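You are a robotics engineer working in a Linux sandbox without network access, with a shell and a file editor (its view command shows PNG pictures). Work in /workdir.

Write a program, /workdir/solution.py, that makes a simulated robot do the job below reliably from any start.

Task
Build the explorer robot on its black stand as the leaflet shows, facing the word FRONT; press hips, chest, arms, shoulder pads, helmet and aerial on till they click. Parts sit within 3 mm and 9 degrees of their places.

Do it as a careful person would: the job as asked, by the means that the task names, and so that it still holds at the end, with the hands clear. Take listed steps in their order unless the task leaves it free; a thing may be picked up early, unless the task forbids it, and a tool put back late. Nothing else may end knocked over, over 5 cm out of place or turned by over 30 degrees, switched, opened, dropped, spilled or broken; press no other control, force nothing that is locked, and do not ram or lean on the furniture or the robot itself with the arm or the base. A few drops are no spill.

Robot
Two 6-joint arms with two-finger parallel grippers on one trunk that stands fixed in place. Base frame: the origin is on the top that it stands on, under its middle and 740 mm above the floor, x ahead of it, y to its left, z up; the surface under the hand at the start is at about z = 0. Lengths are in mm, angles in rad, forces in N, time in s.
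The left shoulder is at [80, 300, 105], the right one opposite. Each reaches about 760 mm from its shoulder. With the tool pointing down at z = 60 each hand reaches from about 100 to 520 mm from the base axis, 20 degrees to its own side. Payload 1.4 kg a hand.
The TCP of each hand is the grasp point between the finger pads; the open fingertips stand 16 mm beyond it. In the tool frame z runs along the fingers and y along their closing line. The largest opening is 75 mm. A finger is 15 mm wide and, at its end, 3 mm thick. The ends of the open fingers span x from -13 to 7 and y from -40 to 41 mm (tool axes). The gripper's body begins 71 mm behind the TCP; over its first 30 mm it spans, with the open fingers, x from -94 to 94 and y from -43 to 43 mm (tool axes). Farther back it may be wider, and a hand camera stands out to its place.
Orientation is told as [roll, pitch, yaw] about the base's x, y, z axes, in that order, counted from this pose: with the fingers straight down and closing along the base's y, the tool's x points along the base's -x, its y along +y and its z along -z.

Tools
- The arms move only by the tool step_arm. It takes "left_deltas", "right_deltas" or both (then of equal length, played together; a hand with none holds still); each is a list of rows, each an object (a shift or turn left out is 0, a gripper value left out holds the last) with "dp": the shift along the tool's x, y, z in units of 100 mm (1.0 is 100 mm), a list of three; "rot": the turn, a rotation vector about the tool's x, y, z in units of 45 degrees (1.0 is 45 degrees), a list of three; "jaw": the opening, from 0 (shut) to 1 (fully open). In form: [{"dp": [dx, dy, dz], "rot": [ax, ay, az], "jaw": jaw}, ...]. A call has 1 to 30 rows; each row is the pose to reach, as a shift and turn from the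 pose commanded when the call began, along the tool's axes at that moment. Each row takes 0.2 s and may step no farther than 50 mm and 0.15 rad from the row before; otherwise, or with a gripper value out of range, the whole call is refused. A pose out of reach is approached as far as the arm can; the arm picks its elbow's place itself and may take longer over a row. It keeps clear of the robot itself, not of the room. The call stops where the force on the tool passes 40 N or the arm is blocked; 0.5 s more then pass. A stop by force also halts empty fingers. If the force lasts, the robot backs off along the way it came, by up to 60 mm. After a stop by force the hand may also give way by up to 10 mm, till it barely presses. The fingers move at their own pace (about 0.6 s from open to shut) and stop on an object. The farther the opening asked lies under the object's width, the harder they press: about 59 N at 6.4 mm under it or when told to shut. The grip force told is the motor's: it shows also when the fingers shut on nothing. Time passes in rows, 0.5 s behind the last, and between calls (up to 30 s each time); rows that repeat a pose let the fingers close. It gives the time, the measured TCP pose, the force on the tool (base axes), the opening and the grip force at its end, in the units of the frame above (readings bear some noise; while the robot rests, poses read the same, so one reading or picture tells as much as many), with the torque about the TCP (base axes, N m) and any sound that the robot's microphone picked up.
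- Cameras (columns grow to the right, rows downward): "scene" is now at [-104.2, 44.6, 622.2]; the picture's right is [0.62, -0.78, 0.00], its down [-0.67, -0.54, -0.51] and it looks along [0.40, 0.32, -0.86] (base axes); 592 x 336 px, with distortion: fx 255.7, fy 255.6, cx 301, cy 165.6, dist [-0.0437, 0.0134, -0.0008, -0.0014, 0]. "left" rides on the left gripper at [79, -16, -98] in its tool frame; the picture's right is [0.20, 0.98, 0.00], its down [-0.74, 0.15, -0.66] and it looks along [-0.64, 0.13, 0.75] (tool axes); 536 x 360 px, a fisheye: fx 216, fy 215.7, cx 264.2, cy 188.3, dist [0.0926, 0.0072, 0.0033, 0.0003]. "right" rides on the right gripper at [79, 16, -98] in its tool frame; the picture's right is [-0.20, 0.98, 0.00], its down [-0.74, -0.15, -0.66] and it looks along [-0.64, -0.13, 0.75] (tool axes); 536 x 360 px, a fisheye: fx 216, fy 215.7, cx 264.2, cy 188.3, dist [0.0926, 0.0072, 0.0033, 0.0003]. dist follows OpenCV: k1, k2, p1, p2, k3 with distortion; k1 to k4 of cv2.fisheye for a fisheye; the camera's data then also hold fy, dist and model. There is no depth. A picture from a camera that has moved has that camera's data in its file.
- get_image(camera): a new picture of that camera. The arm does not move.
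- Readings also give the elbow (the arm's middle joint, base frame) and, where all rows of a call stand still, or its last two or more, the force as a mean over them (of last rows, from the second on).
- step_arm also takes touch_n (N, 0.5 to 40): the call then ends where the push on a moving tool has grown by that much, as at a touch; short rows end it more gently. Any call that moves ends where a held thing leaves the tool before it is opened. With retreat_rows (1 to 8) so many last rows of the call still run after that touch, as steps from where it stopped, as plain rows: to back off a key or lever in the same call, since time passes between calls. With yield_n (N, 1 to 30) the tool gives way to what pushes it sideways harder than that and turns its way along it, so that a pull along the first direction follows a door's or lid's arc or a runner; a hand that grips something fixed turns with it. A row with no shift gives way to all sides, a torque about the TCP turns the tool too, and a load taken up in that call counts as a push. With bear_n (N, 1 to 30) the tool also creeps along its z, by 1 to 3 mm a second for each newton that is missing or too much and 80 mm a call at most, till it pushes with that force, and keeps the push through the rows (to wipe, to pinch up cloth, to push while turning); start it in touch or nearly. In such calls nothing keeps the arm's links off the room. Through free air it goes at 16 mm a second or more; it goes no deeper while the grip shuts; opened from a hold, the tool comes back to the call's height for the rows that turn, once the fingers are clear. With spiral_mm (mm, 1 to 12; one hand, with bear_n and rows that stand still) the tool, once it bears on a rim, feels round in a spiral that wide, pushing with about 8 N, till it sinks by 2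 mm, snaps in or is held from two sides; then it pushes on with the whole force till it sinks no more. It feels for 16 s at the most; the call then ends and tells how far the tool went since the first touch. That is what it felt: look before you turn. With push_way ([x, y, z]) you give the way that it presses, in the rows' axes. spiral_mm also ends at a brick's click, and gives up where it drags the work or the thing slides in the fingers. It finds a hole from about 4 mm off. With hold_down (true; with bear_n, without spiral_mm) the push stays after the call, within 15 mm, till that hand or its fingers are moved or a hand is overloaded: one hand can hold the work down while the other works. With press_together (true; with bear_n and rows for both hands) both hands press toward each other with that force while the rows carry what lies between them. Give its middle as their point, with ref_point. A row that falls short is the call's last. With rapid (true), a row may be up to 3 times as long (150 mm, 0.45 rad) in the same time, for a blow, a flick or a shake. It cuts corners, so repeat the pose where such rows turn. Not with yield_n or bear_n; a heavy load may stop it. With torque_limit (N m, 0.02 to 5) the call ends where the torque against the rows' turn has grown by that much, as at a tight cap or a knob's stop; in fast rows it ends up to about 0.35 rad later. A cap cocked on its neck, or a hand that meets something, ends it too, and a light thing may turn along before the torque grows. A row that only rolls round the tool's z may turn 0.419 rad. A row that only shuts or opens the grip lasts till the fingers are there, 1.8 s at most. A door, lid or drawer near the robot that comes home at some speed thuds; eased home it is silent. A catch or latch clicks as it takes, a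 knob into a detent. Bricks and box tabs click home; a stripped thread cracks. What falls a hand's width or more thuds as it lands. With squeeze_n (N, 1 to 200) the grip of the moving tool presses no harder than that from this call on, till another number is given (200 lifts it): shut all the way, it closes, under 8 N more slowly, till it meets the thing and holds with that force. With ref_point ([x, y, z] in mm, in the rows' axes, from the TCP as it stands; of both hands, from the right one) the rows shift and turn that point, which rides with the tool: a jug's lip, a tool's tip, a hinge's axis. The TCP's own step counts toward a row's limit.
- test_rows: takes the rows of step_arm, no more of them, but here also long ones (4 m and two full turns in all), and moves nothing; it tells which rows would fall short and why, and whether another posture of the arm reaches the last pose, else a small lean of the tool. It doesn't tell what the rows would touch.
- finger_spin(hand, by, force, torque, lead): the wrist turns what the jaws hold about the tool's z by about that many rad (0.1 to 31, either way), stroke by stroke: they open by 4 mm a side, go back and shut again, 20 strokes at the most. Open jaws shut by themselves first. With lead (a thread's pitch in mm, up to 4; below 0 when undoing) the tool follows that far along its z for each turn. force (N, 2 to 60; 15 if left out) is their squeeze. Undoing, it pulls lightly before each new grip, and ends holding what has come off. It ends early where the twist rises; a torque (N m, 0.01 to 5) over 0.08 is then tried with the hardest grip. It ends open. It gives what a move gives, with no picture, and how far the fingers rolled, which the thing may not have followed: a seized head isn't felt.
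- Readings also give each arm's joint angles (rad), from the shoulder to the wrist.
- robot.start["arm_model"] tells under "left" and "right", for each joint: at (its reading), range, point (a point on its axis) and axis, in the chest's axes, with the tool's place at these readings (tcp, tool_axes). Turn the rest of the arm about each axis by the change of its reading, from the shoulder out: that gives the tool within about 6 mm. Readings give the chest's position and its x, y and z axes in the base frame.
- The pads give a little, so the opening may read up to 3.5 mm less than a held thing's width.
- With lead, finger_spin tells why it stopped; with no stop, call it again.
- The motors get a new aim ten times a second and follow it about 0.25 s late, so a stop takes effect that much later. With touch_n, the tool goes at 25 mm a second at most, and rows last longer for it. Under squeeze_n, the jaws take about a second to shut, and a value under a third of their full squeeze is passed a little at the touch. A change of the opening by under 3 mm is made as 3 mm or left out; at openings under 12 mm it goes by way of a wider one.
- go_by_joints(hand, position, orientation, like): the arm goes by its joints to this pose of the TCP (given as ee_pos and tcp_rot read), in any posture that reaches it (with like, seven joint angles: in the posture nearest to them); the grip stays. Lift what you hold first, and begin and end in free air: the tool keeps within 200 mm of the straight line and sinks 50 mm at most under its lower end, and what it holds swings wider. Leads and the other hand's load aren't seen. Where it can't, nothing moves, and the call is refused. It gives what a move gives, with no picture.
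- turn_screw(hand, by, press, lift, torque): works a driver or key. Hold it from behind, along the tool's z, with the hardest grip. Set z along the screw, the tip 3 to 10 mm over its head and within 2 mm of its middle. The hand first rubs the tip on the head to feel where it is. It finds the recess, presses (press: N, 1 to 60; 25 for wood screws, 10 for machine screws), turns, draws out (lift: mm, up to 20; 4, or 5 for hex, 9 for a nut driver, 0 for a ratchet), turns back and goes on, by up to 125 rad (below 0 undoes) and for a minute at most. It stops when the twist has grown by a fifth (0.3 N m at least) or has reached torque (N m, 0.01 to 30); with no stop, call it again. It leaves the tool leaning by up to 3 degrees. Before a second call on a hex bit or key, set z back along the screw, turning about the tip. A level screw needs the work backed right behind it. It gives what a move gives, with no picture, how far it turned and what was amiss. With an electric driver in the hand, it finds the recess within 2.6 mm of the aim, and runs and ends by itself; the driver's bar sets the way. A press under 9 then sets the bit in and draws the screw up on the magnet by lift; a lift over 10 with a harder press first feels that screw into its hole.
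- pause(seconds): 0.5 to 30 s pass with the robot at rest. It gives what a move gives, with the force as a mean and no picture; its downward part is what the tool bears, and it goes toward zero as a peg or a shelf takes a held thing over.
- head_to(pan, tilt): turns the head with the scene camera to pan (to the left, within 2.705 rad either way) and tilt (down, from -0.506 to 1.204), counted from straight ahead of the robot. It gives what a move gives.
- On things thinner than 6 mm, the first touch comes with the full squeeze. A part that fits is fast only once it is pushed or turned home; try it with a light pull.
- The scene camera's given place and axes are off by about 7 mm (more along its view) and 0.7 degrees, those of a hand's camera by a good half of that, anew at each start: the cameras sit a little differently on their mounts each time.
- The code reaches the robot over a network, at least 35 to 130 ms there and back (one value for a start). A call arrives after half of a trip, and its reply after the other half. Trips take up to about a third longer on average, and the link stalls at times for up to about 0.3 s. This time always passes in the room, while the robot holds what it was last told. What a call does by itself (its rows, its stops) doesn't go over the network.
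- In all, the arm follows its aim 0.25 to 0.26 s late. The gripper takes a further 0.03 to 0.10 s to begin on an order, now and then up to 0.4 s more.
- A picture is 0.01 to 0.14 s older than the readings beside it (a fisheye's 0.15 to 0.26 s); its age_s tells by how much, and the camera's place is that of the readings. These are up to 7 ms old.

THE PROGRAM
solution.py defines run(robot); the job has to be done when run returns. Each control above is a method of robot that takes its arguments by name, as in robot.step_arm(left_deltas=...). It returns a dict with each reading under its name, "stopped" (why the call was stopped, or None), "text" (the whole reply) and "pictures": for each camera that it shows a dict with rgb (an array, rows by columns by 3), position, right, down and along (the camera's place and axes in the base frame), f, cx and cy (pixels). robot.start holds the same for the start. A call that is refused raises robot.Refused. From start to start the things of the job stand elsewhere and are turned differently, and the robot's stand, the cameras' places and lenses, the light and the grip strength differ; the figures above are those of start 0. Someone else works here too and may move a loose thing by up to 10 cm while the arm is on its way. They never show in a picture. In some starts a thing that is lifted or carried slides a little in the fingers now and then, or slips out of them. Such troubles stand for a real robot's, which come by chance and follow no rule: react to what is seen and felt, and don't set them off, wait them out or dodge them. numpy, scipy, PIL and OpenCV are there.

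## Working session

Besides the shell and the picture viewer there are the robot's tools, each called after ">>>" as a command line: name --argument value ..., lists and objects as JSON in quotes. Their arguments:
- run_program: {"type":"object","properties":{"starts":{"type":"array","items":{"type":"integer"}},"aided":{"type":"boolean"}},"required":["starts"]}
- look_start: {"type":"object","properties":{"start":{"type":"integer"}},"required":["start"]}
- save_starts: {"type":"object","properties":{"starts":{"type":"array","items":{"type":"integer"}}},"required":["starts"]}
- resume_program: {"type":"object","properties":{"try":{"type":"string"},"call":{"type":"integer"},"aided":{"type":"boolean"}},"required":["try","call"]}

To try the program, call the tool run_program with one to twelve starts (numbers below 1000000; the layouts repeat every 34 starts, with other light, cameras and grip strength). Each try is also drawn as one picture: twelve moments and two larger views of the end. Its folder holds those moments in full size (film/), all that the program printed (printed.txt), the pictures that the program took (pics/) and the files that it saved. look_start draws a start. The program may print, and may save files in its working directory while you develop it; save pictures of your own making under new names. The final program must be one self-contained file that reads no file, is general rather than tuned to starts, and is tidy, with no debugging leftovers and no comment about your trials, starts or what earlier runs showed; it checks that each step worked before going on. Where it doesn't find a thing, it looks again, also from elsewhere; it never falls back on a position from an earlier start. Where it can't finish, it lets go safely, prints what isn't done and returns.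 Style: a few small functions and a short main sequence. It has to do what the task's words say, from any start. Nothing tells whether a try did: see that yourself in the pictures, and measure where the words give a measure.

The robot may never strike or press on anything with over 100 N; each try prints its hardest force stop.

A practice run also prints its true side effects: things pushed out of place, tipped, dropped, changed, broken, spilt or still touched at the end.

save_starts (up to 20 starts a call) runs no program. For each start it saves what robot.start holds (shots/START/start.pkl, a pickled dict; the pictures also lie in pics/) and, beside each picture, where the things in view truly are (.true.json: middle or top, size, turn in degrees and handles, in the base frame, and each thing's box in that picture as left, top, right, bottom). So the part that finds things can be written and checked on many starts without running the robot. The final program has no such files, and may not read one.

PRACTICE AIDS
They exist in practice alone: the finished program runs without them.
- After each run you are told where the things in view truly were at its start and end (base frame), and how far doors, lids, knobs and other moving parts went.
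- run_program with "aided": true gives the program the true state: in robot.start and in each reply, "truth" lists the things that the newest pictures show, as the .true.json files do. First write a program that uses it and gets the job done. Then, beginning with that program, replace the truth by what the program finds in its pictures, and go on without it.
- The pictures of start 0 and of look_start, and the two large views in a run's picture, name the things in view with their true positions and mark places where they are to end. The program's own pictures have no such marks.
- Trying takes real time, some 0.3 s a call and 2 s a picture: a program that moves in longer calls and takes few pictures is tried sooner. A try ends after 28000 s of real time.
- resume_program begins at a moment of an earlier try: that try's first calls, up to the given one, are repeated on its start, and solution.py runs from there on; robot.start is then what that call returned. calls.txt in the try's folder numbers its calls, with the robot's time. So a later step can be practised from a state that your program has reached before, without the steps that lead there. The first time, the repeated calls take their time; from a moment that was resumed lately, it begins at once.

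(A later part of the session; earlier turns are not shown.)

```bash
cd /workdir; cat scene.py planner.py
```

```text
from parts import *


def pixels_over(pic, shape, T, most=np.inf):
    """The pixels (about most of them at the most) that a shape covers: place, distance, face, and the area that each stands for."""
    corners = pic.project(apply(T, shape.dots))
    low, high = np.maximum(corners.min(0), 0), np.minimum(corners.max(0), np.array(pic.rgb.shape[1::-1]) - 1)
    step = max(1, np.sqrt(np.maximum(high - low, 0).prod() / most))
    uv = np.stack(np.meshgrid(*[np.arange(np.ceil(a), b, step) for a, b in zip(low, high)]), -1).reshape(-1, 2)
    reach, face = shape.cast(T, pic.pose[:3, 3], pic.rays(uv) @ pic.pose[:3, :3].T)
    hit = reach < np.inf
    return uv[hit], reach[hit], face[hit], step ** 2

class View:
    """A picture with what is known in it: for each pixel how far off the known thing is, and how well it or the table explains the tint."""

    def __init__(self, pic, known):
        self.pic = pic
        self.explained = np.maximum(likeness(pic.tints, MAT, 1), likeness(pic.tints, WOOD, 1))
        y, x = np.indices(self.explained.shape)
        self.depth = np.where(np.hypot(x - pic.centre[0], y - pic.centre[1]) > 1.2 * pic.focal[0], 0, 1e4).astype(np.float32)
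        self.depth[[0, -1]] = self.depth[:, [0, -1]] = 0
        for shape, T in [*pic.blockers, *known]:
            self.cover(shape, T)

    def cover(self, shape, T):
        uv, reach, face, _ = pixels_over(self.pic, shape, T)
        x, y = uv.astype(int).T
        front = reach < self.depth[y, x]
        x, y, face = x[front], y[front], face[front]
        self.explained[y, x] = likeness(self.pic.tints[y, x], shape.paint[face], shape.planes[face, :3] @ T[2, :3])
        depth = np.full_like(self.depth, 1e4)
        depth[y, x] = reach[front]
        self.depth = np.minimum(self.depth, cv2.erode(depth, np.ones((5, 5), np.uint8)))

    def index(self, uv):
        return tuple(np.clip(np.rint(uv[..., k]).astype(int), 0, self.depth.shape[1 - k] - 1) for k in (1, 0))

    def sees(self, points):
        """Whether nothing known hides the points, and their pixels."""
        at = self.index(self.pic.project(points))
        return self.depth[at] > np.linalg.norm(points - self.pic.pose[:3, 3], axis=-1), at

    def gain(self, shape, T, shifts=np.zeros((1, 3)), most=300):
        """For each shift of a shape: how many pixels' worth it explains that nothing else does, and how many of its pixels show."""
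        uv, reach, face, area = pixels_over(self.pic, shape, T, most)
        middle = apply(T, shape.middle)
        at = self.index(uv + (self.pic.project(middle + shifts) - self.pic.project(middle))[:, None])
        shown = (self.depth[at] > reach) * area
        like = likeness(self.pic.tints[at], shape.paint[face], shape.planes[face, :3] @ T[2, :3])
        return np.array([(shown * (like - self.explained[at])).sum(1), shown.sum(1)])

def slid(shape, T, views, span, steps=6, most=300):
    """The level shift of T, within span, that explains the views best: gain and pose."""
    shifts = np.array([(x, y, 0) for x in range(-steps, steps + 1) for y in range(-steps, steps + 1)]) * span / steps
    gain = sum(view.gain(shape, T, shifts, most)[0] for view in views)
    return gain.max(), pose(p=shifts[gain.argmax()]) @ T

def spun(T, angle, pivot):
    return moved(T, np.r_[0, 0, 0, 0, 0, angle], pivot)

def match(kinds, place, views, known, span, fallen):
    """The thing of one of these kinds that best explains the views about a place, and how well its pixels and edges agree."""
    rough = []
    for kind in kinds:
        for rest, _ in kind.rests if fallen else [(np.eye(4), 1)]:
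            foot = apply(rest, kind.shape.dots)
            foot = foot[foot[:, 2] < 10].mean(0) * [1, 1, 0]
            tries = [slid(kind.shape, pose(rz(yaw), place * [1, 1, 0]) @ pose(p=-foot) @ rest, views[:4], span, 5, 200)
                     for yaw in np.radians(np.arange(0, 360 / (kind.turns if rest[2, 2] > .99 else 1), 18))]
            rough += [(gain, T, kind) for k, (gain, T) in enumerate(tries) if gain >= max(tries[k - 1][0], tries[k + 1 - len(tries)][0])]
    rough.sort(key=lambda option: -option[0])
    likely = [Thing(kind, T) for gain, T, kind in rough if gain > .7 * rough[0][0] > 0]
    likely = [t for t in likely if t.upright][:3 if fallen else 5] + [t for t in likely if not t.upright][:5]
    if not likely:
        return None, 0
    thing = max(likely, key=lambda t: settle(t, views, known, span / 4)[0] * (1.15 if t.upright else 1))
    return thing, settle_any_way(thing, views, known, 3)

def settle_any_way(thing, views, known, span):
    """Like settle, but also tries the quarter turns that would make the thing look different. Gives how well the best agrees."""
    count = 4 // min(thing.kind.turns, 4) if thing.upright else 1
    twins = [Thing(thing.kind, thing.pose @ pose(rz(k * np.pi / 2))) for k in range(count)]
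    fits = np.array([settle(twin, views, known, span) for twin in twins])
    best = (fits[:, 0] * np.r_[1.02, np.ones(count - 1)]).argmax()
    thing.pose = twins[best].pose
    return fits[best, 1]

def settle(thing, views, known, span):
    """Fits a thing that stands about where it is thought to. Gives its gain, and how well its pixels and edges agree."""
    shape, pics = thing.shape, [view.pic for view in views]
    T = max([slid(shape, spun(thing.pose, a, thing.middle), views, span, 4) for a in (-.14, 0, .14)], key=lambda r: r[0])[1]
    others = in_the_way(known, shape, T, pics)
    thing.pose, share, _ = refine(shape, search(shape, T, pics, LEVEL, (4, 4, .2), others, steps=4), pics, thing.freedom, others)
    gain, area = sum(view.gain(shape, thing.pose, most=1500)[:, 0] for view in views)
    return gain * (share + .3), gain / (area + 1) * share

def in_the_way(known, shape, T, pics):
    """Those of the known shapes that may hide this one in the pictures."""
    way = np.vstack([np.linspace(pic.pose[:3, 3], apply(T, shape.middle), 20) for pic in pics])
    return [(other, U) for other, U in known if other is not BODY and other.gap(U, way).min() < shape.radius]

class Scene:
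    """Finds things in a set of posed pictures, one after the other, at the spots where no picture shows the table."""
    CELL = 3.0

    def __init__(self, pics, known):
        self.known = list(known)
        self.views = [View(pic, known) for pic in pics]
        x, y = np.meshgrid(np.arange(0, 860, self.CELL), np.arange(-210, 860, self.CELL))
        self.cells = np.dstack([x, y, np.full_like(x, 6)])

    def add(self, thing):
        self.known.append((thing.shape, thing.pose))
        for view in self.views:
            view.cover(thing.shape, thing.pose)
        return thing

    def unexplained(self):
        """For each cell, how sure the pictures are that something unknown stands there."""
        sights = [(view, *view.sees(self.cells)) for view in self.views]
        filled = np.min([np.where(shown, 1 - view.explained[at], 1) for view, shown, at in sights], 0)
        return filled * (sum(shown for _, shown, _ in sights) > (len(sights) > 3))

    def spots(self, size, count):
        """The middles of unexplained patches of about this size, the clearest first."""
        known, untried = None, np.hypot(*(self.cells[..., :2] - [60, 300]).T).T < 780
        for _ in range(count):
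            if known != len(self.known):
                known, filled = len(self.known), self.unexplained()
                clear = cv2.GaussianBlur(filled, (0, 0), size / 5 / self.CELL) - 1.5 * cv2.GaussianBlur(filled, (0, 0), (size + 25) / self.CELL)
            if (clear * untried).max() < .15:
                return
            place = self.cells.reshape(-1, 3)[(clear * untried).argmax()]
            yield place
            if known == len(self.known):
                untried &= np.linalg.norm(self.cells - place, axis=-1) > 25

    def views_of(self, place):
        around = place + np.array([[0, 0, 0], [12, 0, 10], [-12, 0, 10], [0, 12, 10], [0, -12, 10]])
        worth = [view.sees(around)[0].mean() ** 2 / np.linalg.norm(view.pic.pose[:3, 3] - place) for view in self.views]
        return [self.views[k] for k in np.argsort(worth)[:-7:-1] if worth[k] > 0]

    def confirms(self, thing, things):
        """Whether the thing still stands about where it did; its pose is measured anew."""
        twin, views = Thing(thing.kind, thing.pose), self.views_of(thing.middle)
        others = [(t.shape, t.pose) for t in things if t is not thing]
        quality = settle(twin, views, others, 5)[1] if views else 1
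        if DEBUG: print('    confirm', thing.kind.name, round(quality, 3))
        if quality > .07:
            thing.pose = twin.pose
        return quality > .07

    def find(self, kinds, size=22, tries=60, fallen=False):
        """Looks for one thing for each kind in the list; gives those that it finds."""
        missing, found, doubtful = list(kinds), [], []
        for place in self.spots(size, tries if kinds else 0):
            views = self.views_of(place)
            tints = np.vstack([view.pic.tints[view.sees(place + [[0, 0, 0], [0, 0, 8]])[1]] for view in views])[:, None]
            likely = [kind for kind in dict.fromkeys(missing) if likeness(tints, kind.paints).max(1).mean() > .2]
            thing, quality = match(likely, place, views, self.known, size, fallen)
            if DEBUG: print('   ', place[:2], len(views), len(likely), thing and thing.kind.name, round(quality, 3))
            if quality > .09:
                missing.remove(thing.kind); found.append(self.add(thing))
            elif quality > .05:
                doubtful.append((thing, views))
            if not missing:
                return found
        for thing, views in doubtful:
            if thing.kind in missing and len(views) > min(2, len(self.views) - 1) and settle(thing, views, self.known, 4)[1] > .065:
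                missing.remove(thing.kind); found.append(self.add(thing))
        return found

    def find_among(self, kind, poses):
        """Looks for a thing that can only have about one of these poses."""
        views = self.views_of(np.mean([apply(T, kind.shape.middle) for T in poses], 0))
        thing = Thing(kind, max(poses, key=lambda T: slid(kind.shape, T, views, 2, 1, 600)[0]) if views else None)
        quality = settle(thing, views, self.known, 1)[1] if views else 0
        if DEBUG: print('   ', kind.name, round(quality, 3))
        return [self.add(thing)] if quality > .06 else []

    def find_leaflet(self, stand):
        """The leaflet stands behind the stand: its foot is the straight edge of a wide unexplained patch."""
        filled = self.unexplained().astype(np.float32)
        inside = [(x, -84, 0) for x in range(-200, 201, 20)]
        outside = [(x, -108, 0) for x in range(-220, 221, 20)] + [(x, y, 0) for x in (-228, 228) for y in (-92, -86)] * 2
        shifts = np.array([(x, y, 0) for x in range(-200, 201, 6) for y in range(140, 380, 5)])
        best = []
        for turn_by in np.radians(range(-16, 17, 2)):
            at = lambda points: apply(stand.pose, shifts[:, None] + np.array(points) @ rz(turn_by).T)[..., :2]
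            level = lambda points: sample(filled, (at(points) - self.cells[0, 0, :2]) / self.CELL).mean(1)
            score = level(inside) - level(outside)
            best.append((score.max(), turn_by, tuple(shifts[score.argmax()])))
        score, turn_by, shift = max(best)
        pics, T = [view.pic for view in self.views], stand.pose @ pose(rz(turn_by), shift)
        for span in (24, 8):
            T = search(LEAFLET.shape, T, pics, LEVEL @ np.kron(np.eye(2), T[:3, :3].T), (span, span / 2, span / 600), [(stand.shape, stand.pose)])
        T, share, _ = refine(LEAFLET.shape, T, pics, STANDING, [(stand.shape, stand.pose)])
        if DEBUG: print('leaflet', score, share)
        return [self.add(Thing(LEAFLET, T))] if score > .5 else []
DEBUG = False
from bench import *

Plan = namedtuple("Plan", "cost first last width opening before ending goal rest")

def cheapest_chain(costs, tilts):
    """Costs are by pose (the start, the end, then any places on the table) and grasp. Gives the cost of the best way
    from start to end, and its pairs of pose and grasp. If there are places, it leads over one to three of them.

    Places come in groups of tilts: a thing that is let go at any of them drops back into the first."""
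    to_go, layers, ways = costs[1], [], []
    for _ in range(3 if len(costs) > 2 else 1):
        if len(costs) > 2:
            leaving = np.repeat(costs[2::tilts] + to_go, tilts, 0)
            arriving = costs[2:] + leaving.min(1)[:, None] + 10 + 4 * (np.arange(len(leaving)) % tilts > 0)[:, None]
            layers.insert(0, (arriving.argmin(0), leaving.argmin(1)))
            to_go = arriving.min(0)
        k = (costs[0] + to_go).argmin()
        total, way = costs[0, k] + to_go[k], [(0, k)]
        for place_of, grasp_from in layers:
            n = place_of[k]
            way += [(n + 2, k), (n - n % tilts + 2, grasp_from[n])]
            k = grasp_from[n]
        ways.append((total, way + [(1, k)]))
    return min(ways)

def pinch_quality(poses, filling, halves):
    """For tool poses: how unsure a pinch is, and the middle and width of the filling that it catches within half its opening.

    It is sure where the fingers touch the part well inside their edges, and right opposite each other."""
    (tip, back, front, *_), R = FINGER[0], np.float32(poses[:, :3, :3].transpose(2, 0, 1))
    x, y, z = R @ np.float32(filling.T) - (R * np.float32(poses[:, :3, 3])).sum(-1, keepdims=True)
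    depth = np.minimum(np.minimum(tip - z, z + 25), np.minimum(front - x, (x - back + .95 * (tip - z)) / 1.38))
    caught = (depth > 0) & (np.abs(y) < halves[:, None])
    low, high = np.where(caught, y, OPEN).min(1), np.where(caught, y, -OPEN).max(1)
    sides = [caught & (np.abs(y - end[:, None]) < 1.8) for end in (low, high)]
    shallow = sum(np.maximum(0, 8 - (depth * side).max(1)) for side in sides)
    skew = np.hypot(*[np.subtract(*[(v * side).sum(1) / (side.sum(1) + .01) for side in sides]) for v in (x, z)]) / (np.abs(high - low) + 5)
    return np.where((caught.sum(1) > 10) & (np.maximum(high, -low) < halves - 2), 1.3 * shallow + 8 * skew, 30), (low + high) / 2, high - low

def pinch_poses(thing, heading):
    """Tool poses of one heading that aim past the middle and both ends of a thing, each with half its opening.

    They lean as far as keeps the camera off the table."""
    shape, found = thing.shape, []
    aims = apply(thing.pose, shape.middle + np.outer([0, -.35, .35], (shape.high - shape.low) * X)) * [1, 1, 0] + rz(np.radians(heading)) @ X * 14
    for twist in range(-60, 51, 10):
        turns = np.array([tool(heading, lean) @ rz(np.radians(twist)) for lean in range(78, 39, -2)])
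        lowest = (turns[:, 2] @ (WRIST.points - FINGERTIP).T).min(1)
        for height, spare in itertools.product(range(5, min(int(2 * thing.middle[2]) + 6, 44), 3), (4, 10)):
            R = turns[np.argmax(lowest + height > spare)]
            found += [(pose(R, aim + height * Z - R @ FINGERTIP), half) for aim, half in zip(aims, (OPEN / 2, 16, 16))]
    return map(np.array, zip(*found))

def within_reach(arm, poses):
    """The tool poses, drawn back as far as the arm's reach asks."""
    back = np.zeros_like(poses)
    back[:, :2, 3] = -unit(poses[:, :2, 2])
    for step in (24, 12, 6, 3, 1.5, .75, .4):
        beyond = margin(ik(inv(arm.cal.trunk()) @ (poses + (step - .4) * back)) - arm.cal.x[:6]) < .065
        poses = poses + beyond[:, None, None] * step * back
    return poses

class Planner(Bench):
    """Chooses grasps, and places on the table where a part can be gripped anew."""
    known_pinches = {}

    def access(self, thing, at, G, width):
        """How the open hand gets at a thing that stands at a pose: cost, opening and the pose that it comes from."""
        others, T = self.obstacles(thing), at @ G
        q = self.arm.joints(T)
        for extra, need, cost in ((26, 5, 0), (16, 3, 1), (10, 1.5, 4)):
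            opening = min(width + extra, OPEN)
            if margin(q) > .04 and clearance(self.arm, q, opening, others, floor=need + 1.5, far=need + .1) > need:
                before = way_out(self.arm, T, opening, others + [(thing.shape, at)], 1.4)
                if before is not None:
                    return cost, opening, before

    def release(self, thing, seat, G, width):
        """How far above its seat a part held thus has to be let go: cost and height."""
        others = self.obstacles(thing)
        free = lambda h: min(clearance(self.arm, self.arm.joints(seat.at(h) @ G), w, others, far=6) for w in (width, width + 8))
        poses = [seat.at() @ G, seat.at(seat.entry + 20) @ G, seat.at(seat.entry + 20) @ seat.kind.lean @ G]
        if comfort(self.arm, np.array(poses)).max() == np.inf or free(seat.entry) < 2:
            return None
        for height in range(0, 1 if seat.click else min(53, int(seat.entry) - 6), 4):
            gap = free(height)
            if gap > (4 if height > 8 else 1.5) and way_out(self.arm, seat.at(height) @ G, width + 8, others, 1.4) is not None:
                return height / 15 + (6 - gap), height

    def choose(self, thing, end, finish, limit, places=(), tilts=1):
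        """The first move of the best way that brings a thing to the pose end, where finish(G, width) has to agree to the grasp."""
        holds, spins, poses = grasps(thing.kind), thing.kind.spins, [thing.pose, end, *places]
        plain = np.array([g.G for g in holds])
        costs = np.array([[comfort(self.arm, T @ S @ plain) for S in spins] for T in poses], np.float32)
        costs += [g.drawback / 2 for g in holds]
        costs[1] *= 2 if places else 1
        least, found = costs.min(1), {}
        while len(found) < 4000:
            total, way = cheapest_chain(least, tilts)
            way = [(n, costs[n, :, k].argmin(), k) for n, k in way]
            unchecked = [link for link in way[-1:] + way if link not in found]
            if total > limit:
                return None
            if not unchecked:
                (_, i, k), (n, j, _) = way[:2]
                return Plan(total, spins[i] @ plain[k], spins[j] @ plain[k], holds[k].width, *found[way[0]][1:], found[way[1]][1],
                            poses[n], poses[way[2][0] if places else n])
            n, i, k = link = unchecked[0]
            G, width = spins[i] @ plain[k], holds[k].width
            found[link] = holds[k].fits and (finish(G, width) if n == 1 else self.access(thing, poses[n], G, width))
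            costs[link if holds[k].fits else (..., k)] += found[link][0] - (1 if places else .2) if found[link] else np.inf
            least[:, k] = costs[:, :, k].min(1)

    def plan_mount(self, thing, seat, limit=50):
        return self.choose(thing, seat.at(seat.entry), lambda G, width: self.release(thing, seat, G, width), limit)

    def plan_move(self, thing, goal):
        return self.choose(thing, goal, lambda G, width: self.access(thing, goal, G, width), 50)

    def plan_regrasp(self, thing, limit=120):
        """The move to a place on the table from which the thing will be easier to mount."""
        later, places = self.imagined(self.turn_of(thing), thing), self.places(thing)
        seat = later.seat()
        task = thing, seat.at(seat.entry), lambda G, width: later.release(thing, seat, G, width), limit
        plan = places and self.choose(*task, places)
        if plan or thing.upright or not places:
            return plan
        across = [unit(np.cross(Z, T[:3, 3] - BASE)) for T in places]
        return self.choose(*task, [U for T, axis in zip(places, across) for U in (T, thing.kind.tilted(T, axis), thing.kind.tilted(T, -axis))], 3)

    def spots(self, thing):
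        """A few free places in front of the arm, the roomiest and handiest first."""
        trunk, found, spots = self.arm.cal.trunk(), [], []
        for radius, azimuth in itertools.product(range(170, 460, 35), range(-45, 44, 8)):
            p = apply(trunk, about_base(azimuth, radius, 0, 0)[:3, 3]) * [1, 1, 0]
            column = p + [[0, 0, z] for z in (5, 30, 60, 120, 160)]
            room = min(shape.gap(T, column).min() for shape, T in self.obstacles(thing)) - thing.shape.radius
            if room > 8:
                found.append((min(room, 90) / 15 - abs(radius - 270) / 60 - abs(azimuth) / 20, tuple(p)))
        for _, spot in sorted(found, reverse=True):
            if all(np.linalg.norm(np.subtract(spot, other)) > 60 for other in spots):
                spots.append(spot)
        return spots[:4]

    def places(self, thing):
        """Poses in which the thing could be set down; one that stands is kept standing."""
        kind, spots = thing.kind, self.spots(thing)
        rests = [T for T, lean in kind.rests if (lean > .15 if T[2, 2] > .99 else lean > .11 and not thing.upright)][:8]
        return [pose(rz(yaw), spot) @ pose(p=-apply(T, kind.shape.middle) * [1, 1, 0]) @ T for spot in spots for T in rests
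                for yaw in np.radians(np.arange(0, 360 / (kind.turns if T[2, 2] > .99 else 1), 20))]

    def imagined(self, steps, thing, alone=False):
        """The bench as it will be when so many steps are done; if alone, without loose parts but this thing."""
        twin = copy.copy(self)
        twin.things, twin.built = list(self.things), list(self.built)
        while len(twin.built) < steps:
            part = Thing(twin.seat().kind, twin.seat().at())
            used = [t for t in twin.loose() if t.kind is part.kind and t is not thing][:1]
            twin.things = [t for t in twin.things if t not in used] + [part]
            twin.built.append(part)
        twin.things = [t for t in twin.things if not alone or t is thing or t not in twin.loose()]
        return twin

    def turn_of(self, thing):
        return next(k for k in range(len(self.built), len(STEPS)) if STEPS[k][0] is thing.kind)

    def bearing(self, point):
        """Azimuth (degrees) and distance of a point from the arm's base."""
        x, y, _ = apply(inv(self.arm.cal.trunk()), point) - BASE
        return np.degrees(np.arctan2(y, x)), np.hypot(x, y)

    def radius(self, thing):
        return self.bearing(thing.middle)[1]

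    def way_to(self, thing, limit=14):
        """A grasp that lifts the thing, or else a pinch that draws it nearer."""
        return self.choose(thing, thing.pose, lambda G, width: (0, 0), limit) or (self.radius(thing) > 450 and self.pinch(thing, limit))

    def pinches(self, thing):
        """Cost, tool pose and width of pinches that catch some of a thing between the fingertips, also if they come high, low or short."""
        filling, found = apply(thing.pose, thing.kind.inside[:1000]), []
        for slant in range(-32, 33, 8):
            heading = self.bearing(thing.middle)[0] + slant
            poses, halves = pinch_poses(thing, heading)
            poses = within_reach(self.arm, poses)
            quality, middle, _ = pinch_quality(poses, filling, halves)
            poses[:, :3, 3] += middle[:, None] * poses[:, :3, 1]
            poses, halves = within_reach(self.arm, poses[quality < 16]), halves[quality < 16]
            quality, middle, widths = pinch_quality(poses, filling, halves)
            worst = np.max([pinch_quality(poses, filling + error, halves)[0] for error in (3 * Z, -3 * Z, rz(np.radians(heading)) @ X * 3)], 0)
            tilts, camera = np.abs(poses[:, 2, 1]), (poses[:, 2, :3] @ WRIST.points.T).min(1) + poses[:, 2, 3]
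            finger = poses[:, 2] @ [*FINGERTIP, 1] - (widths / 2 + 12) * tilts
            stretch = np.maximum(0, .65 - ik(inv(self.arm.cal.trunk()) @ poses)[:, 2] + self.arm.cal.x[2])
            costs = (quality + worst) / 2 + widths / 10 * tilts + abs(slant) / 20 + np.maximum(0, 10 - camera) / 5 + np.maximum(0, 9 - finger) / 2 + 10 * stretch
            found += itertools.compress(zip(costs, poses, widths), (np.abs(middle) < 2.5) & (finger > 4) & (widths < OPEN - 20))
        return found

    def pinch(self, thing, limit):
        """The best free pinch; the plan's last pose is where the tool draws the thing to."""
        arm, key = self.arm, thing.pose.tobytes()
        if key not in self.known_pinches:
            self.known_pinches[key] = self.pinches(thing)
        free = lambda q, opening, others, need: margin(q) > .05 and clearance(arm, q, opening, others, far=need + .1, floor=need - 2) > need
        options = [(cost + arm.dislike(T[None])[0] / 2, T, width) for cost, T, width in self.known_pinches[key] if cost < limit]
        for cost, T, width in sorted(options, key=lambda option: option[0]):
            if free(arm.joints(T), width + 20, self.obstacles(), 2):
                way = between(T, pose(p=-140 * unit(T[:3, 2] * [1, 1, 0])) @ T, 14.1)
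                way = list(itertools.takewhile(lambda U: free(arm.joints(lifted(U, 5)), width + 20, self.obstacles(thing), 4), way))
                before = way_out(arm, T, width + 20, self.obstacles(), 2)
                if before is not None and len(way) > 4:
                    return Plan(cost, inv(thing.pose) @ T, inv(thing.pose) @ way[-2], width, width + 20, before, None, None, None)

    def blocker(self, thing):
        """The nearest loose part that keeps the hand from a thing."""
        plan = self.imagined(len(self.built), thing, True).way_to(thing, 25)
        poses = [thing.pose @ plan.first, thing.pose @ plan.last, plan.before] if plan else []
        blockers = [t for t in self.loose() if t is not thing
                    and any(clearance(self.arm, self.arm.joints(T), plan.opening, [(t.shape, t.pose)], floor=20) < 6 for T in poses)]
        return min(blockers, key=self.radius, default=None)
```

```bash
cd /workdir; cat arm.py plan.py
```

```text
from scene import *

STIFFNESS = np.array([90, 90, 90, 10, 10, 10]) * 1e3
OPEN = 75.0

class Trouble(Exception):
    """A step went wrong in a way that calls for a fresh look."""

def friction(q):
    """How far each joint trails its command; it grows with the weight that the joint bears."""
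    return np.array([.0035, .001, .002, .009, .009, .01]) + np.abs(weight_lever(q)) * [0, 4.6e-5, 4.4e-5, 7e-5, 7e-5, 0]

def between(A, B, step=8.0):
    """Poses on the straight way from A (left out) to B."""
    d = difference(B, A)
    n = int(max(np.linalg.norm(d[:3]) / step, np.linalg.norm(d[3:]) * 150 / step)) + 1
    return [shifted(A, d * k / n) for k in range(1, n + 1)]

def raised(q, height):
    """Joint angles with the tool brought up to a height, leaning as it must."""
    goal = np.r_[fk(q)[:2, 3], height]
    for _ in range(12 if height > fk(q)[2, 3] else 0):
        J, e = jac(q), goal - fk(q)[:3, 3]
        free = np.diag(np.clip(np.minimum(q - LIMITS[:, 0], LIMITS[:, 1] - q) * 4 - .3, .01, 1))
        A = np.vstack([J[:3], J[3:] * 40]) @ free
        d = free @ np.linalg.solve(A.T @ A + 300 * np.eye(6), A.T @ np.r_[e * 40 / max(40, np.linalg.norm(e)), 0, 0, 0])
        q = np.clip(q + d, LIMITS[:, 0] + .05, LIMITS[:, 1] - .05)
    return q

class Arm:
    """The left arm: moves in joint space with its friction allowed for, and knows from the mat where it truly is."""

    def __init__(self, robot):
        self.robot, self.mat, self.fix = robot, None, np.eye(4)
        self.snaps, self.pops, self.shunned = 0, 0, []
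        self.read(robot.start)
        self.cal = Calibration(inv(read_pose(robot.start)) @ Picture(robot.start["pictures"]["left"]).told)
        self.opening, self.side, self.sag = OPEN, np.zeros(6), np.array([0, 0, .005, -.002, 0, 0])
        self.take_over()

    def listen(self, reply):
        """Counts the clicks of joints that go home, and the pops of those that come apart."""
        heard = reply.get("heard") or ""
        self.snaps, self.pops = self.snaps + heard.count("snap"), self.pops + heard.count("pop")
        return reply

    def read(self, reply):
        self.reply, self.q, self.width = self.listen(reply), ik(read_pose(reply)), reply["left_width"]
        if np.isnan(self.q).any():
            self.q = np.delete(reply["left_joint angles"], 2)

    def take_over(self):
        """Makes the present pose the commanded one, so that later rows count from a known pose."""
        self.aim = self.q.copy()
        T = fk(self.aim)
        with suppress(self.robot.Refused):
            self.read(self.robot.go_by_joints(hand="left", position=T[:3, 3].tolist(),
                                              orientation=Rot.from_matrix(T[:3, :3] @ DOWN).as_euler("xyz").tolist()))

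    def send(self, aims, opening=None, **how):
        """Commands joint angles, one row each."""
        rows = [self.aim]
        for aim in aims:
            aim, last = np.clip(aim, LIMITS[:, 0] + .003, LIMITS[:, 1] - .003), rows[-1]
            for n in range(1, 99):
                poses = [fk(last + (aim - last) * k / n) for k in range(n + 1)]
                steps = np.array([difference(a, b) for a, b in zip(poses, poses[1:])])
                gentle = min(aim[2], last[2]) > .65 or abs(aim[2] - last[2]) < .035 * n
                if gentle and np.linalg.norm(steps[:, :3], axis=1).max() < 48 and np.linalg.norm(steps[:, 3:], axis=1).max() < .145:
                    break
            rows += [last + (aim - last) * k / n for k in range(1, n + 1)]
        self.opening = self.opening if opening is None else float(np.clip(opening, 0, OPEN))
        for first in range(1, len(rows), 30):
            part = rows[first:first + 30]
            deltas = [inv(fk(self.aim)) @ fk(q) for q in part]
            self.read(self.robot.step_arm(left_deltas=[
                {"dp": (D[:3, 3] / 100).tolist(), "rot": (rotvec(D) * 4 / np.pi).tolist(), "jaw": self.opening / OPEN} for D in deltas], **how))
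            self.aim = part[-1]
            why = self.reply["stopped"] or ("reach" in self.reply["text"] and "a pose was out of reach")
            if why:
                self.take_over()
                raise Trouble(why)

    def follow(self, path, opening=None, rest=2, driven=1):
        """Runs through joint angles, the command of each driven joint ahead of it by the friction."""
        aims, last = [], self.q
        for q in path:
            self.side = np.clip(self.side + (q - last) / .002, -1, 1)
            aims.append(q + self.side * friction(q) * driven - self.sag); last = q
        self.send(aims + aims[-1:] * rest, opening)

    def tool(self, q=None):
        return self.fix @ self.cal.tool(self.q if q is None else q, self.side * .01)

    def joints(self, T):
        return self.cal.joints(inv(self.fix) @ T, self.side * .01)

    def slide(self, T, step=8.0, **how):
        """Moves the tool straight to T."""
        path = [self.joints(U) for U in between(self.tool(), T, step)]
        if min(margin(q) for q in path) <= 0:
            raise Trouble("a straight move is out of reach")
        self.follow(path, **how)

    def creep(self, T):
        """Moves the tool straight to T; then the base and the shoulder make up for what the fingertips are off."""
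        self.slide(lifted(T, 4), 6)
        for _ in range(7):
            J = self.cal.trunk()[:3, :3] @ jac(self.q, FINGERTIP)[:3] * [1, 1, 0, 0, 0, 0]
            short = np.linalg.pinv(J) @ (apply(T, FINGERTIP) - apply(self.tool(), FINGERTIP))
            way = np.sign(short) * (np.abs(short) > .003)
            if not way.any():
                return
            slip = np.clip(.6 * friction(self.q) - way * (self.aim - self.slack()), 0, .008)
            self.send([self.aim + way * (np.minimum(np.abs(short), .012) + slip)] * 3)

    def strays(self):
        """Whether the arm, in free air, stands farther from its command than friction explains."""
        return self.q[2] > .55 and (np.abs(self.slack() - self.aim) - friction(self.q)).max() > .03

    def rise(self, height, step=8.0):
        """Lifts the tool straight up; where the arm cannot do so, it leans as it must."""
        T = lifted(self.tool(), height)
        if margin(self.joints(T)) > .02:
            return self.slide(T, step)
        self.follow([raised(self.q, fk(self.q)[2, 3] + height * k / 4) for k in range(1, 5)])

    def slack(self):
        """The command under which every joint stays where it is, in the middle of its friction."""
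        return self.q - self.sag

    def steer(self, point, shifts):
        """Carries a point of the tool through small shifts, by the shoulder and two wrist joints alone."""
        driven = np.array([0, 1, 0, 1, 1, 0])
        J = self.cal.trunk()[:3, :3] @ jac(self.q, point)[:3] * driven
        self.follow(self.q + np.array(shifts) @ np.linalg.pinv(J).T, driven=driven)

    def outward(self):
        """The level direction from the arm's base to its hand."""
        return unit((self.tool()[:3, 3] - apply(self.cal.trunk(), BASE)) * [1, 1, 0])

    def push(self, base, point, force):
        """Commands the arm beyond base by as much as it takes to bear on a point with this force."""
        self.send([base + jac(self.q, point)[:3].T @ (force @ self.cal.trunk()[:3, :3]) / STIFFNESS] * 2)

    def jaw(self, opening, squeeze=200):
        self.send([self.slack()] * (2 if squeeze > 50 else 10), opening, squeeze_n=squeeze)

    def dislike(self, poses):
        """A cost for tool poses like those that have just gone wrong."""
        return sum((4 * np.exp(-(((poses - T) * [6, 6, 6, .03]) ** 2).sum((1, 2)) / 4) for T in self.shunned), np.zeros(len(poses)))

    def holds(self):
        return self.reply["left_gripper_force"] > 15 and self.width > self.opening + 1.5

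    def snap(self):
        """A picture with the arm's state."""
        pic = Picture(self.listen(self.robot.get_image(camera="left"))["pictures"]["left"])
        pic.q, pic.push, pic.width, pic.grid = self.q, self.side * .01, self.width, None
        return pic

    def expect(self, pic):
        return self.cal.camera(pic.q, self.cal.terms(pic.q, pic.push))[0]

    def set_pose(self, pic, C):
        pic.pose, pic.tool = C, C @ inv(self.cal.mount())
        pic.blockers = [(gripper(round(pic.width) + 1), pic.tool)]
        tint(pic, self.mat_colour)

    def calibrate(self, pics):
        """Learns the arm's errors from a round of pictures, the surest first. Gives those whose pose the grid told."""
        seed = max(pics, key=lambda pic: len(ridges(pic)[0]))
        self.mat = find_mat(seed, self.expect(seed))
        self.mat_colour = np.median(np.vstack([pic.rgb[matmask(pic) > 0] for pic in pics]), 0)
        left, done = list(pics), []
        while left:
            for pic in left:
                pic.grid = pic.grid or grid_pose(pic, self.expect(pic), self.mat)
            options = [(unwrap(self.cal, pic, self.mat), pic) for pic in left if pic.grid and (done or pic is seed)]
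            options = [(lead, C, pic) for (C, misfit, lead), pic in options if misfit < 100]
            if not options:
                break
            _, C, pic = max(options, key=lambda o: o[0])
            pic.pose = C
            self.cal.learn(pic.q, pic.push, C, pic.grid[1])
            left.remove(pic); done.append(pic)
        self.fit_fingers(pics)
        for pic in done:
            self.set_pose(pic, pic.pose)
        return done

    def look(self):
        """A picture whose pose is taken from the mat's grid where that shows, which also improves the calibration."""
        pic = self.snap()
        C = self.expect(pic)
        pic.grid = grid_pose(pic, C, self.mat)
        if pic.grid:
            U, misfit, lead = unwrap(self.cal, pic, self.mat)
            pic.info = misfit, lead
            if misfit < 150 and lead > 15:
                cov = pic.grid[1]
                C = shifted(U, cov @ np.linalg.solve(cov + 4 * NOISE, difference(C, U)))
                self.cal.learn(pic.q, pic.push, U, cov)
        self.set_pose(pic, C)
        self.fix = pic.tool @ inv(self.cal.tool(pic.q, pic.push))
        return pic

    def fit_fingers(self, pics):
        """Finds where the camera truly sits on the hand from the fingers in its pictures."""
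        views = []
        for pic in pics:
            view = copy.copy(pic); view.pose, view.blockers, view.tints = self.cal.mount0, (), None
            view.own = Shape(*finger_solids(max(pic.width, .1), 4)); views.append(view)
        T = np.eye(4)
        for span in (12, 4):
            T = search(views[0].own, T, views, np.eye(6)[:3], [span] * 3)
        T, share, _ = refine(views[0].own, T, views, np.diag([.01] * 3 + [3e5] * 3))
        self.cal.pin_mount(inv(T) @ self.cal.mount0)
        return share
from arm import *


def distance(a, A, b, B, far):
    """The gap between two shapes, told up to far."""
    if np.linalg.norm(apply(A, a.middle) - apply(B, b.middle)) > a.radius + b.radius + far:
        return far
    for one, T, two, U in ((a, A, b, B), (b, B, a, A)):
        dots = apply(inv(U) @ T, one.dots)
        dots = dots[((dots > two.low - far) & (dots < two.high + far)).all(1)]
        if len(dots):
            far = min(far, two.gap(np.eye(4), dots).min())
    return far

def clearance(arm, q, width, obstacles, held=None, far=8.0, floor=0.0):
    """How near the arm at these joint angles, and what it holds (shape, pose in the tool), come to the table and the obstacles.

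    From parts that are high up on the figure, all but the fingers have to keep some millimetres more."""
    T = arm.tool(q)
    balls, radii = links(q)
    balls = apply(arm.cal.trunk(), balls)
    bodies = lambda spare: [(gripper(round(width), spare), T), (wrist(spare), T)] + ([(held[0], T @ held[1])] if held else [])
    gap = min(far, *[apply(U, shape.points)[:, 2].min() + floor for shape, U in bodies(0)])
    for other, V in obstacles:
        spare = 6 if V[2, 3] > 70 else 0
        if other is not BODY and (np.linalg.norm(balls - apply(V, other.middle), axis=1) - radii).min() < other.radius + far + spare:
            gap = min(gap, (other.gap(V, balls) - radii).min() - spare)
        for shape, U in bodies(spare):
            gap = min(gap, distance(shape, U, other, V, max(gap, 0)))
        if gap < 0:
            break
    return gap

def route(arm, goal, width, obstacles, held=None):
    """Corners of a free way in joint space from where the arm is to goal, or None."""
    ends = [(arm.tool(q), clearance(arm, q, width, obstacles, held, 20)) for q in (arm.q, goal)]

    def free(a, b):
        n = int(np.abs(b - a) @ SWEEP / 12.5) + 1
        for k in np.random.default_rng(0).permutation(n) + .5:
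            q = a + (b - a) * k / n
            need = min([room] + [gap - 3 + caution * np.linalg.norm(difference(arm.tool(q), T) * [1, 1, 1, 100, 100, 100]) for T, gap in ends])
            if (need < room or k % 2 < 1) and clearance(arm, q, width, obstacles, held, need + .1) < need:
                return False
        return True

    rng = np.random.default_rng(1)
    about = lambda q, spread: np.clip(q + rng.normal(0, spread, 6), LIMITS[:, 0] + .06, LIMITS[:, 1] - .06)
    for (room, caution), attempt in itertools.product(((20, .15), (11, .05)), range(100)):
        height = (0, 90, 130, 180, 240, 300, 360)[attempt] if attempt < 7 else rng.uniform(100, 380)
        way = [arm.q, raised(arm.q, height), raised(goal, height), goal]
        if attempt >= 7 and attempt % 3 == 0:
            way[1:3] = way[1:2] * rng.integers(2) + [about((way[1] + way[2]) / 2, .25)] + way[2:3] * rng.integers(2)
        elif attempt >= 7 and attempt % 3 == 1:
            way[2:3] = raised(beside := about(goal, .08), height), beside
        elif attempt >= 7:
            way[1:2] = (beside := about(arm.q, .08)), raised(beside, height)
        if all(free(a, b) for a, b in zip(way, way[1:])):
            for k in range(len(way) - 2, 0, -1):
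                if free(way[k - 1], way[k + 1]):
                    del way[k]
            return way[1:]

class Grasp:
    """The tool's pose in a part's frame."""

    def __init__(self, kind, G, width, drawback):
        self.kind, self.G, self.width, self.drawback = kind, G, width, drawback

    @cached_property
    def fits(self):
        """Whether the hand keeps clear of the rest of the part."""
        near = lambda shape: distance(shape, self.G, self.kind.shape, np.eye(4), 5)
        return near(gripper(round(self.width + 1))) > -.2 and near(gripper(round(self.width + 10))) > 2.5 and near(WRIST) > 4

@lru_cache(None)
def grasps(kind):
    found = []
    for point, axis, width, drawback in kind.grips:
        for y in (axis, -axis)[:1 if kind.round else 2]:
            for lean in np.radians(range(0, 360, 4)):
                z = turn(y * lean) @ (X if y[2] else -Z)
                for depth, cost in ((3, 0), (8, 1), (11.5, 5)):
                    G = pose(np.array([np.cross(y, z), y, z]).T, point - z * depth)
                    rise = max(0, 2.5 - apply(G, gripper(20).points[:16])[:, 2].min())
                    rise *= rise < 12 and z[2] < -.2
                    found.append(Grasp(kind, lifted(G, rise), width, drawback + cost + rise / 5))
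    return found

def comfort(arm, poses):
    """How awkward each of these tool poses is for the arm and its camera."""
    q, up = ik(inv(arm.cal.trunk()) @ poses) - arm.cal.x[:6], poses[:, 2]
    lowest = (up[:, :3] @ np.vstack([gripper(20).points[:16], WRIST.points[:8]]).T).min(1) + up[:, 3]
    lean, room = np.degrees(np.arctan2(-up[:, 0], -up[:, 2])), margin(q)
    cost = ((lean - 30) / 20) ** 2 + 6 * np.abs(up[:, 1]) + 3 * np.maximum(0, 1 - room / .3) + 6 * np.maximum(0, q[:, 2] - 2.4)
    cost += np.maximum(0, 55 - up @ LENS[:, 3]) / 10 + (q[:, 5] / 1.6) ** 2 + 2 * np.maximum(0, 2.5 - lowest)
    possible = (room > .06) & (lowest > 0) & (up[:, 2] < -.2) & (np.abs(up[:, 1]) < .5) & (up[:, 0] < .8)
    return np.where(possible, cost + arm.dislike(poses), np.inf)

def way_out(arm, T, width, obstacles, need, length=40):
    """A pose to which the open hand can draw back straight from T, or None."""
    back = -T[:3, 2]
    for way in (back, unit(back + [0, 0, 1]), np.array([0, 0, 1.]), unit(back * [1, 1, .2])):
        end = pose(p=way * length) @ T
        path = [arm.joints(U) for U in between(T, end, 14)]
        if all(margin(q) > .04 and clearance(arm, q, width, obstacles, far=need + .1, floor=2) > need for q in path):
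            return end

def way_clear(arm, obstacles):
    """Joint angles a short way off, in the direction in which the hand gets clear of things best."""
    J = jac(arm.q) * np.array([1, 1, 1, 60, 60, 60])[:, None]
    ways = unit(np.random.default_rng(0).normal(size=(120, 6)) * [1, 1, 1, .3, .3, .3]) * 35
    ends = np.clip(arm.q + ways @ J @ np.linalg.inv(J.T @ J + 100 * np.eye(6)), LIMITS[:, 0] + .04, LIMITS[:, 1] - .04)
    return max(ends, key=lambda end: sum(clearance(arm, q, arm.width, obstacles, far=15) for q in np.linspace(arm.q, end, 5)[1:]))
```

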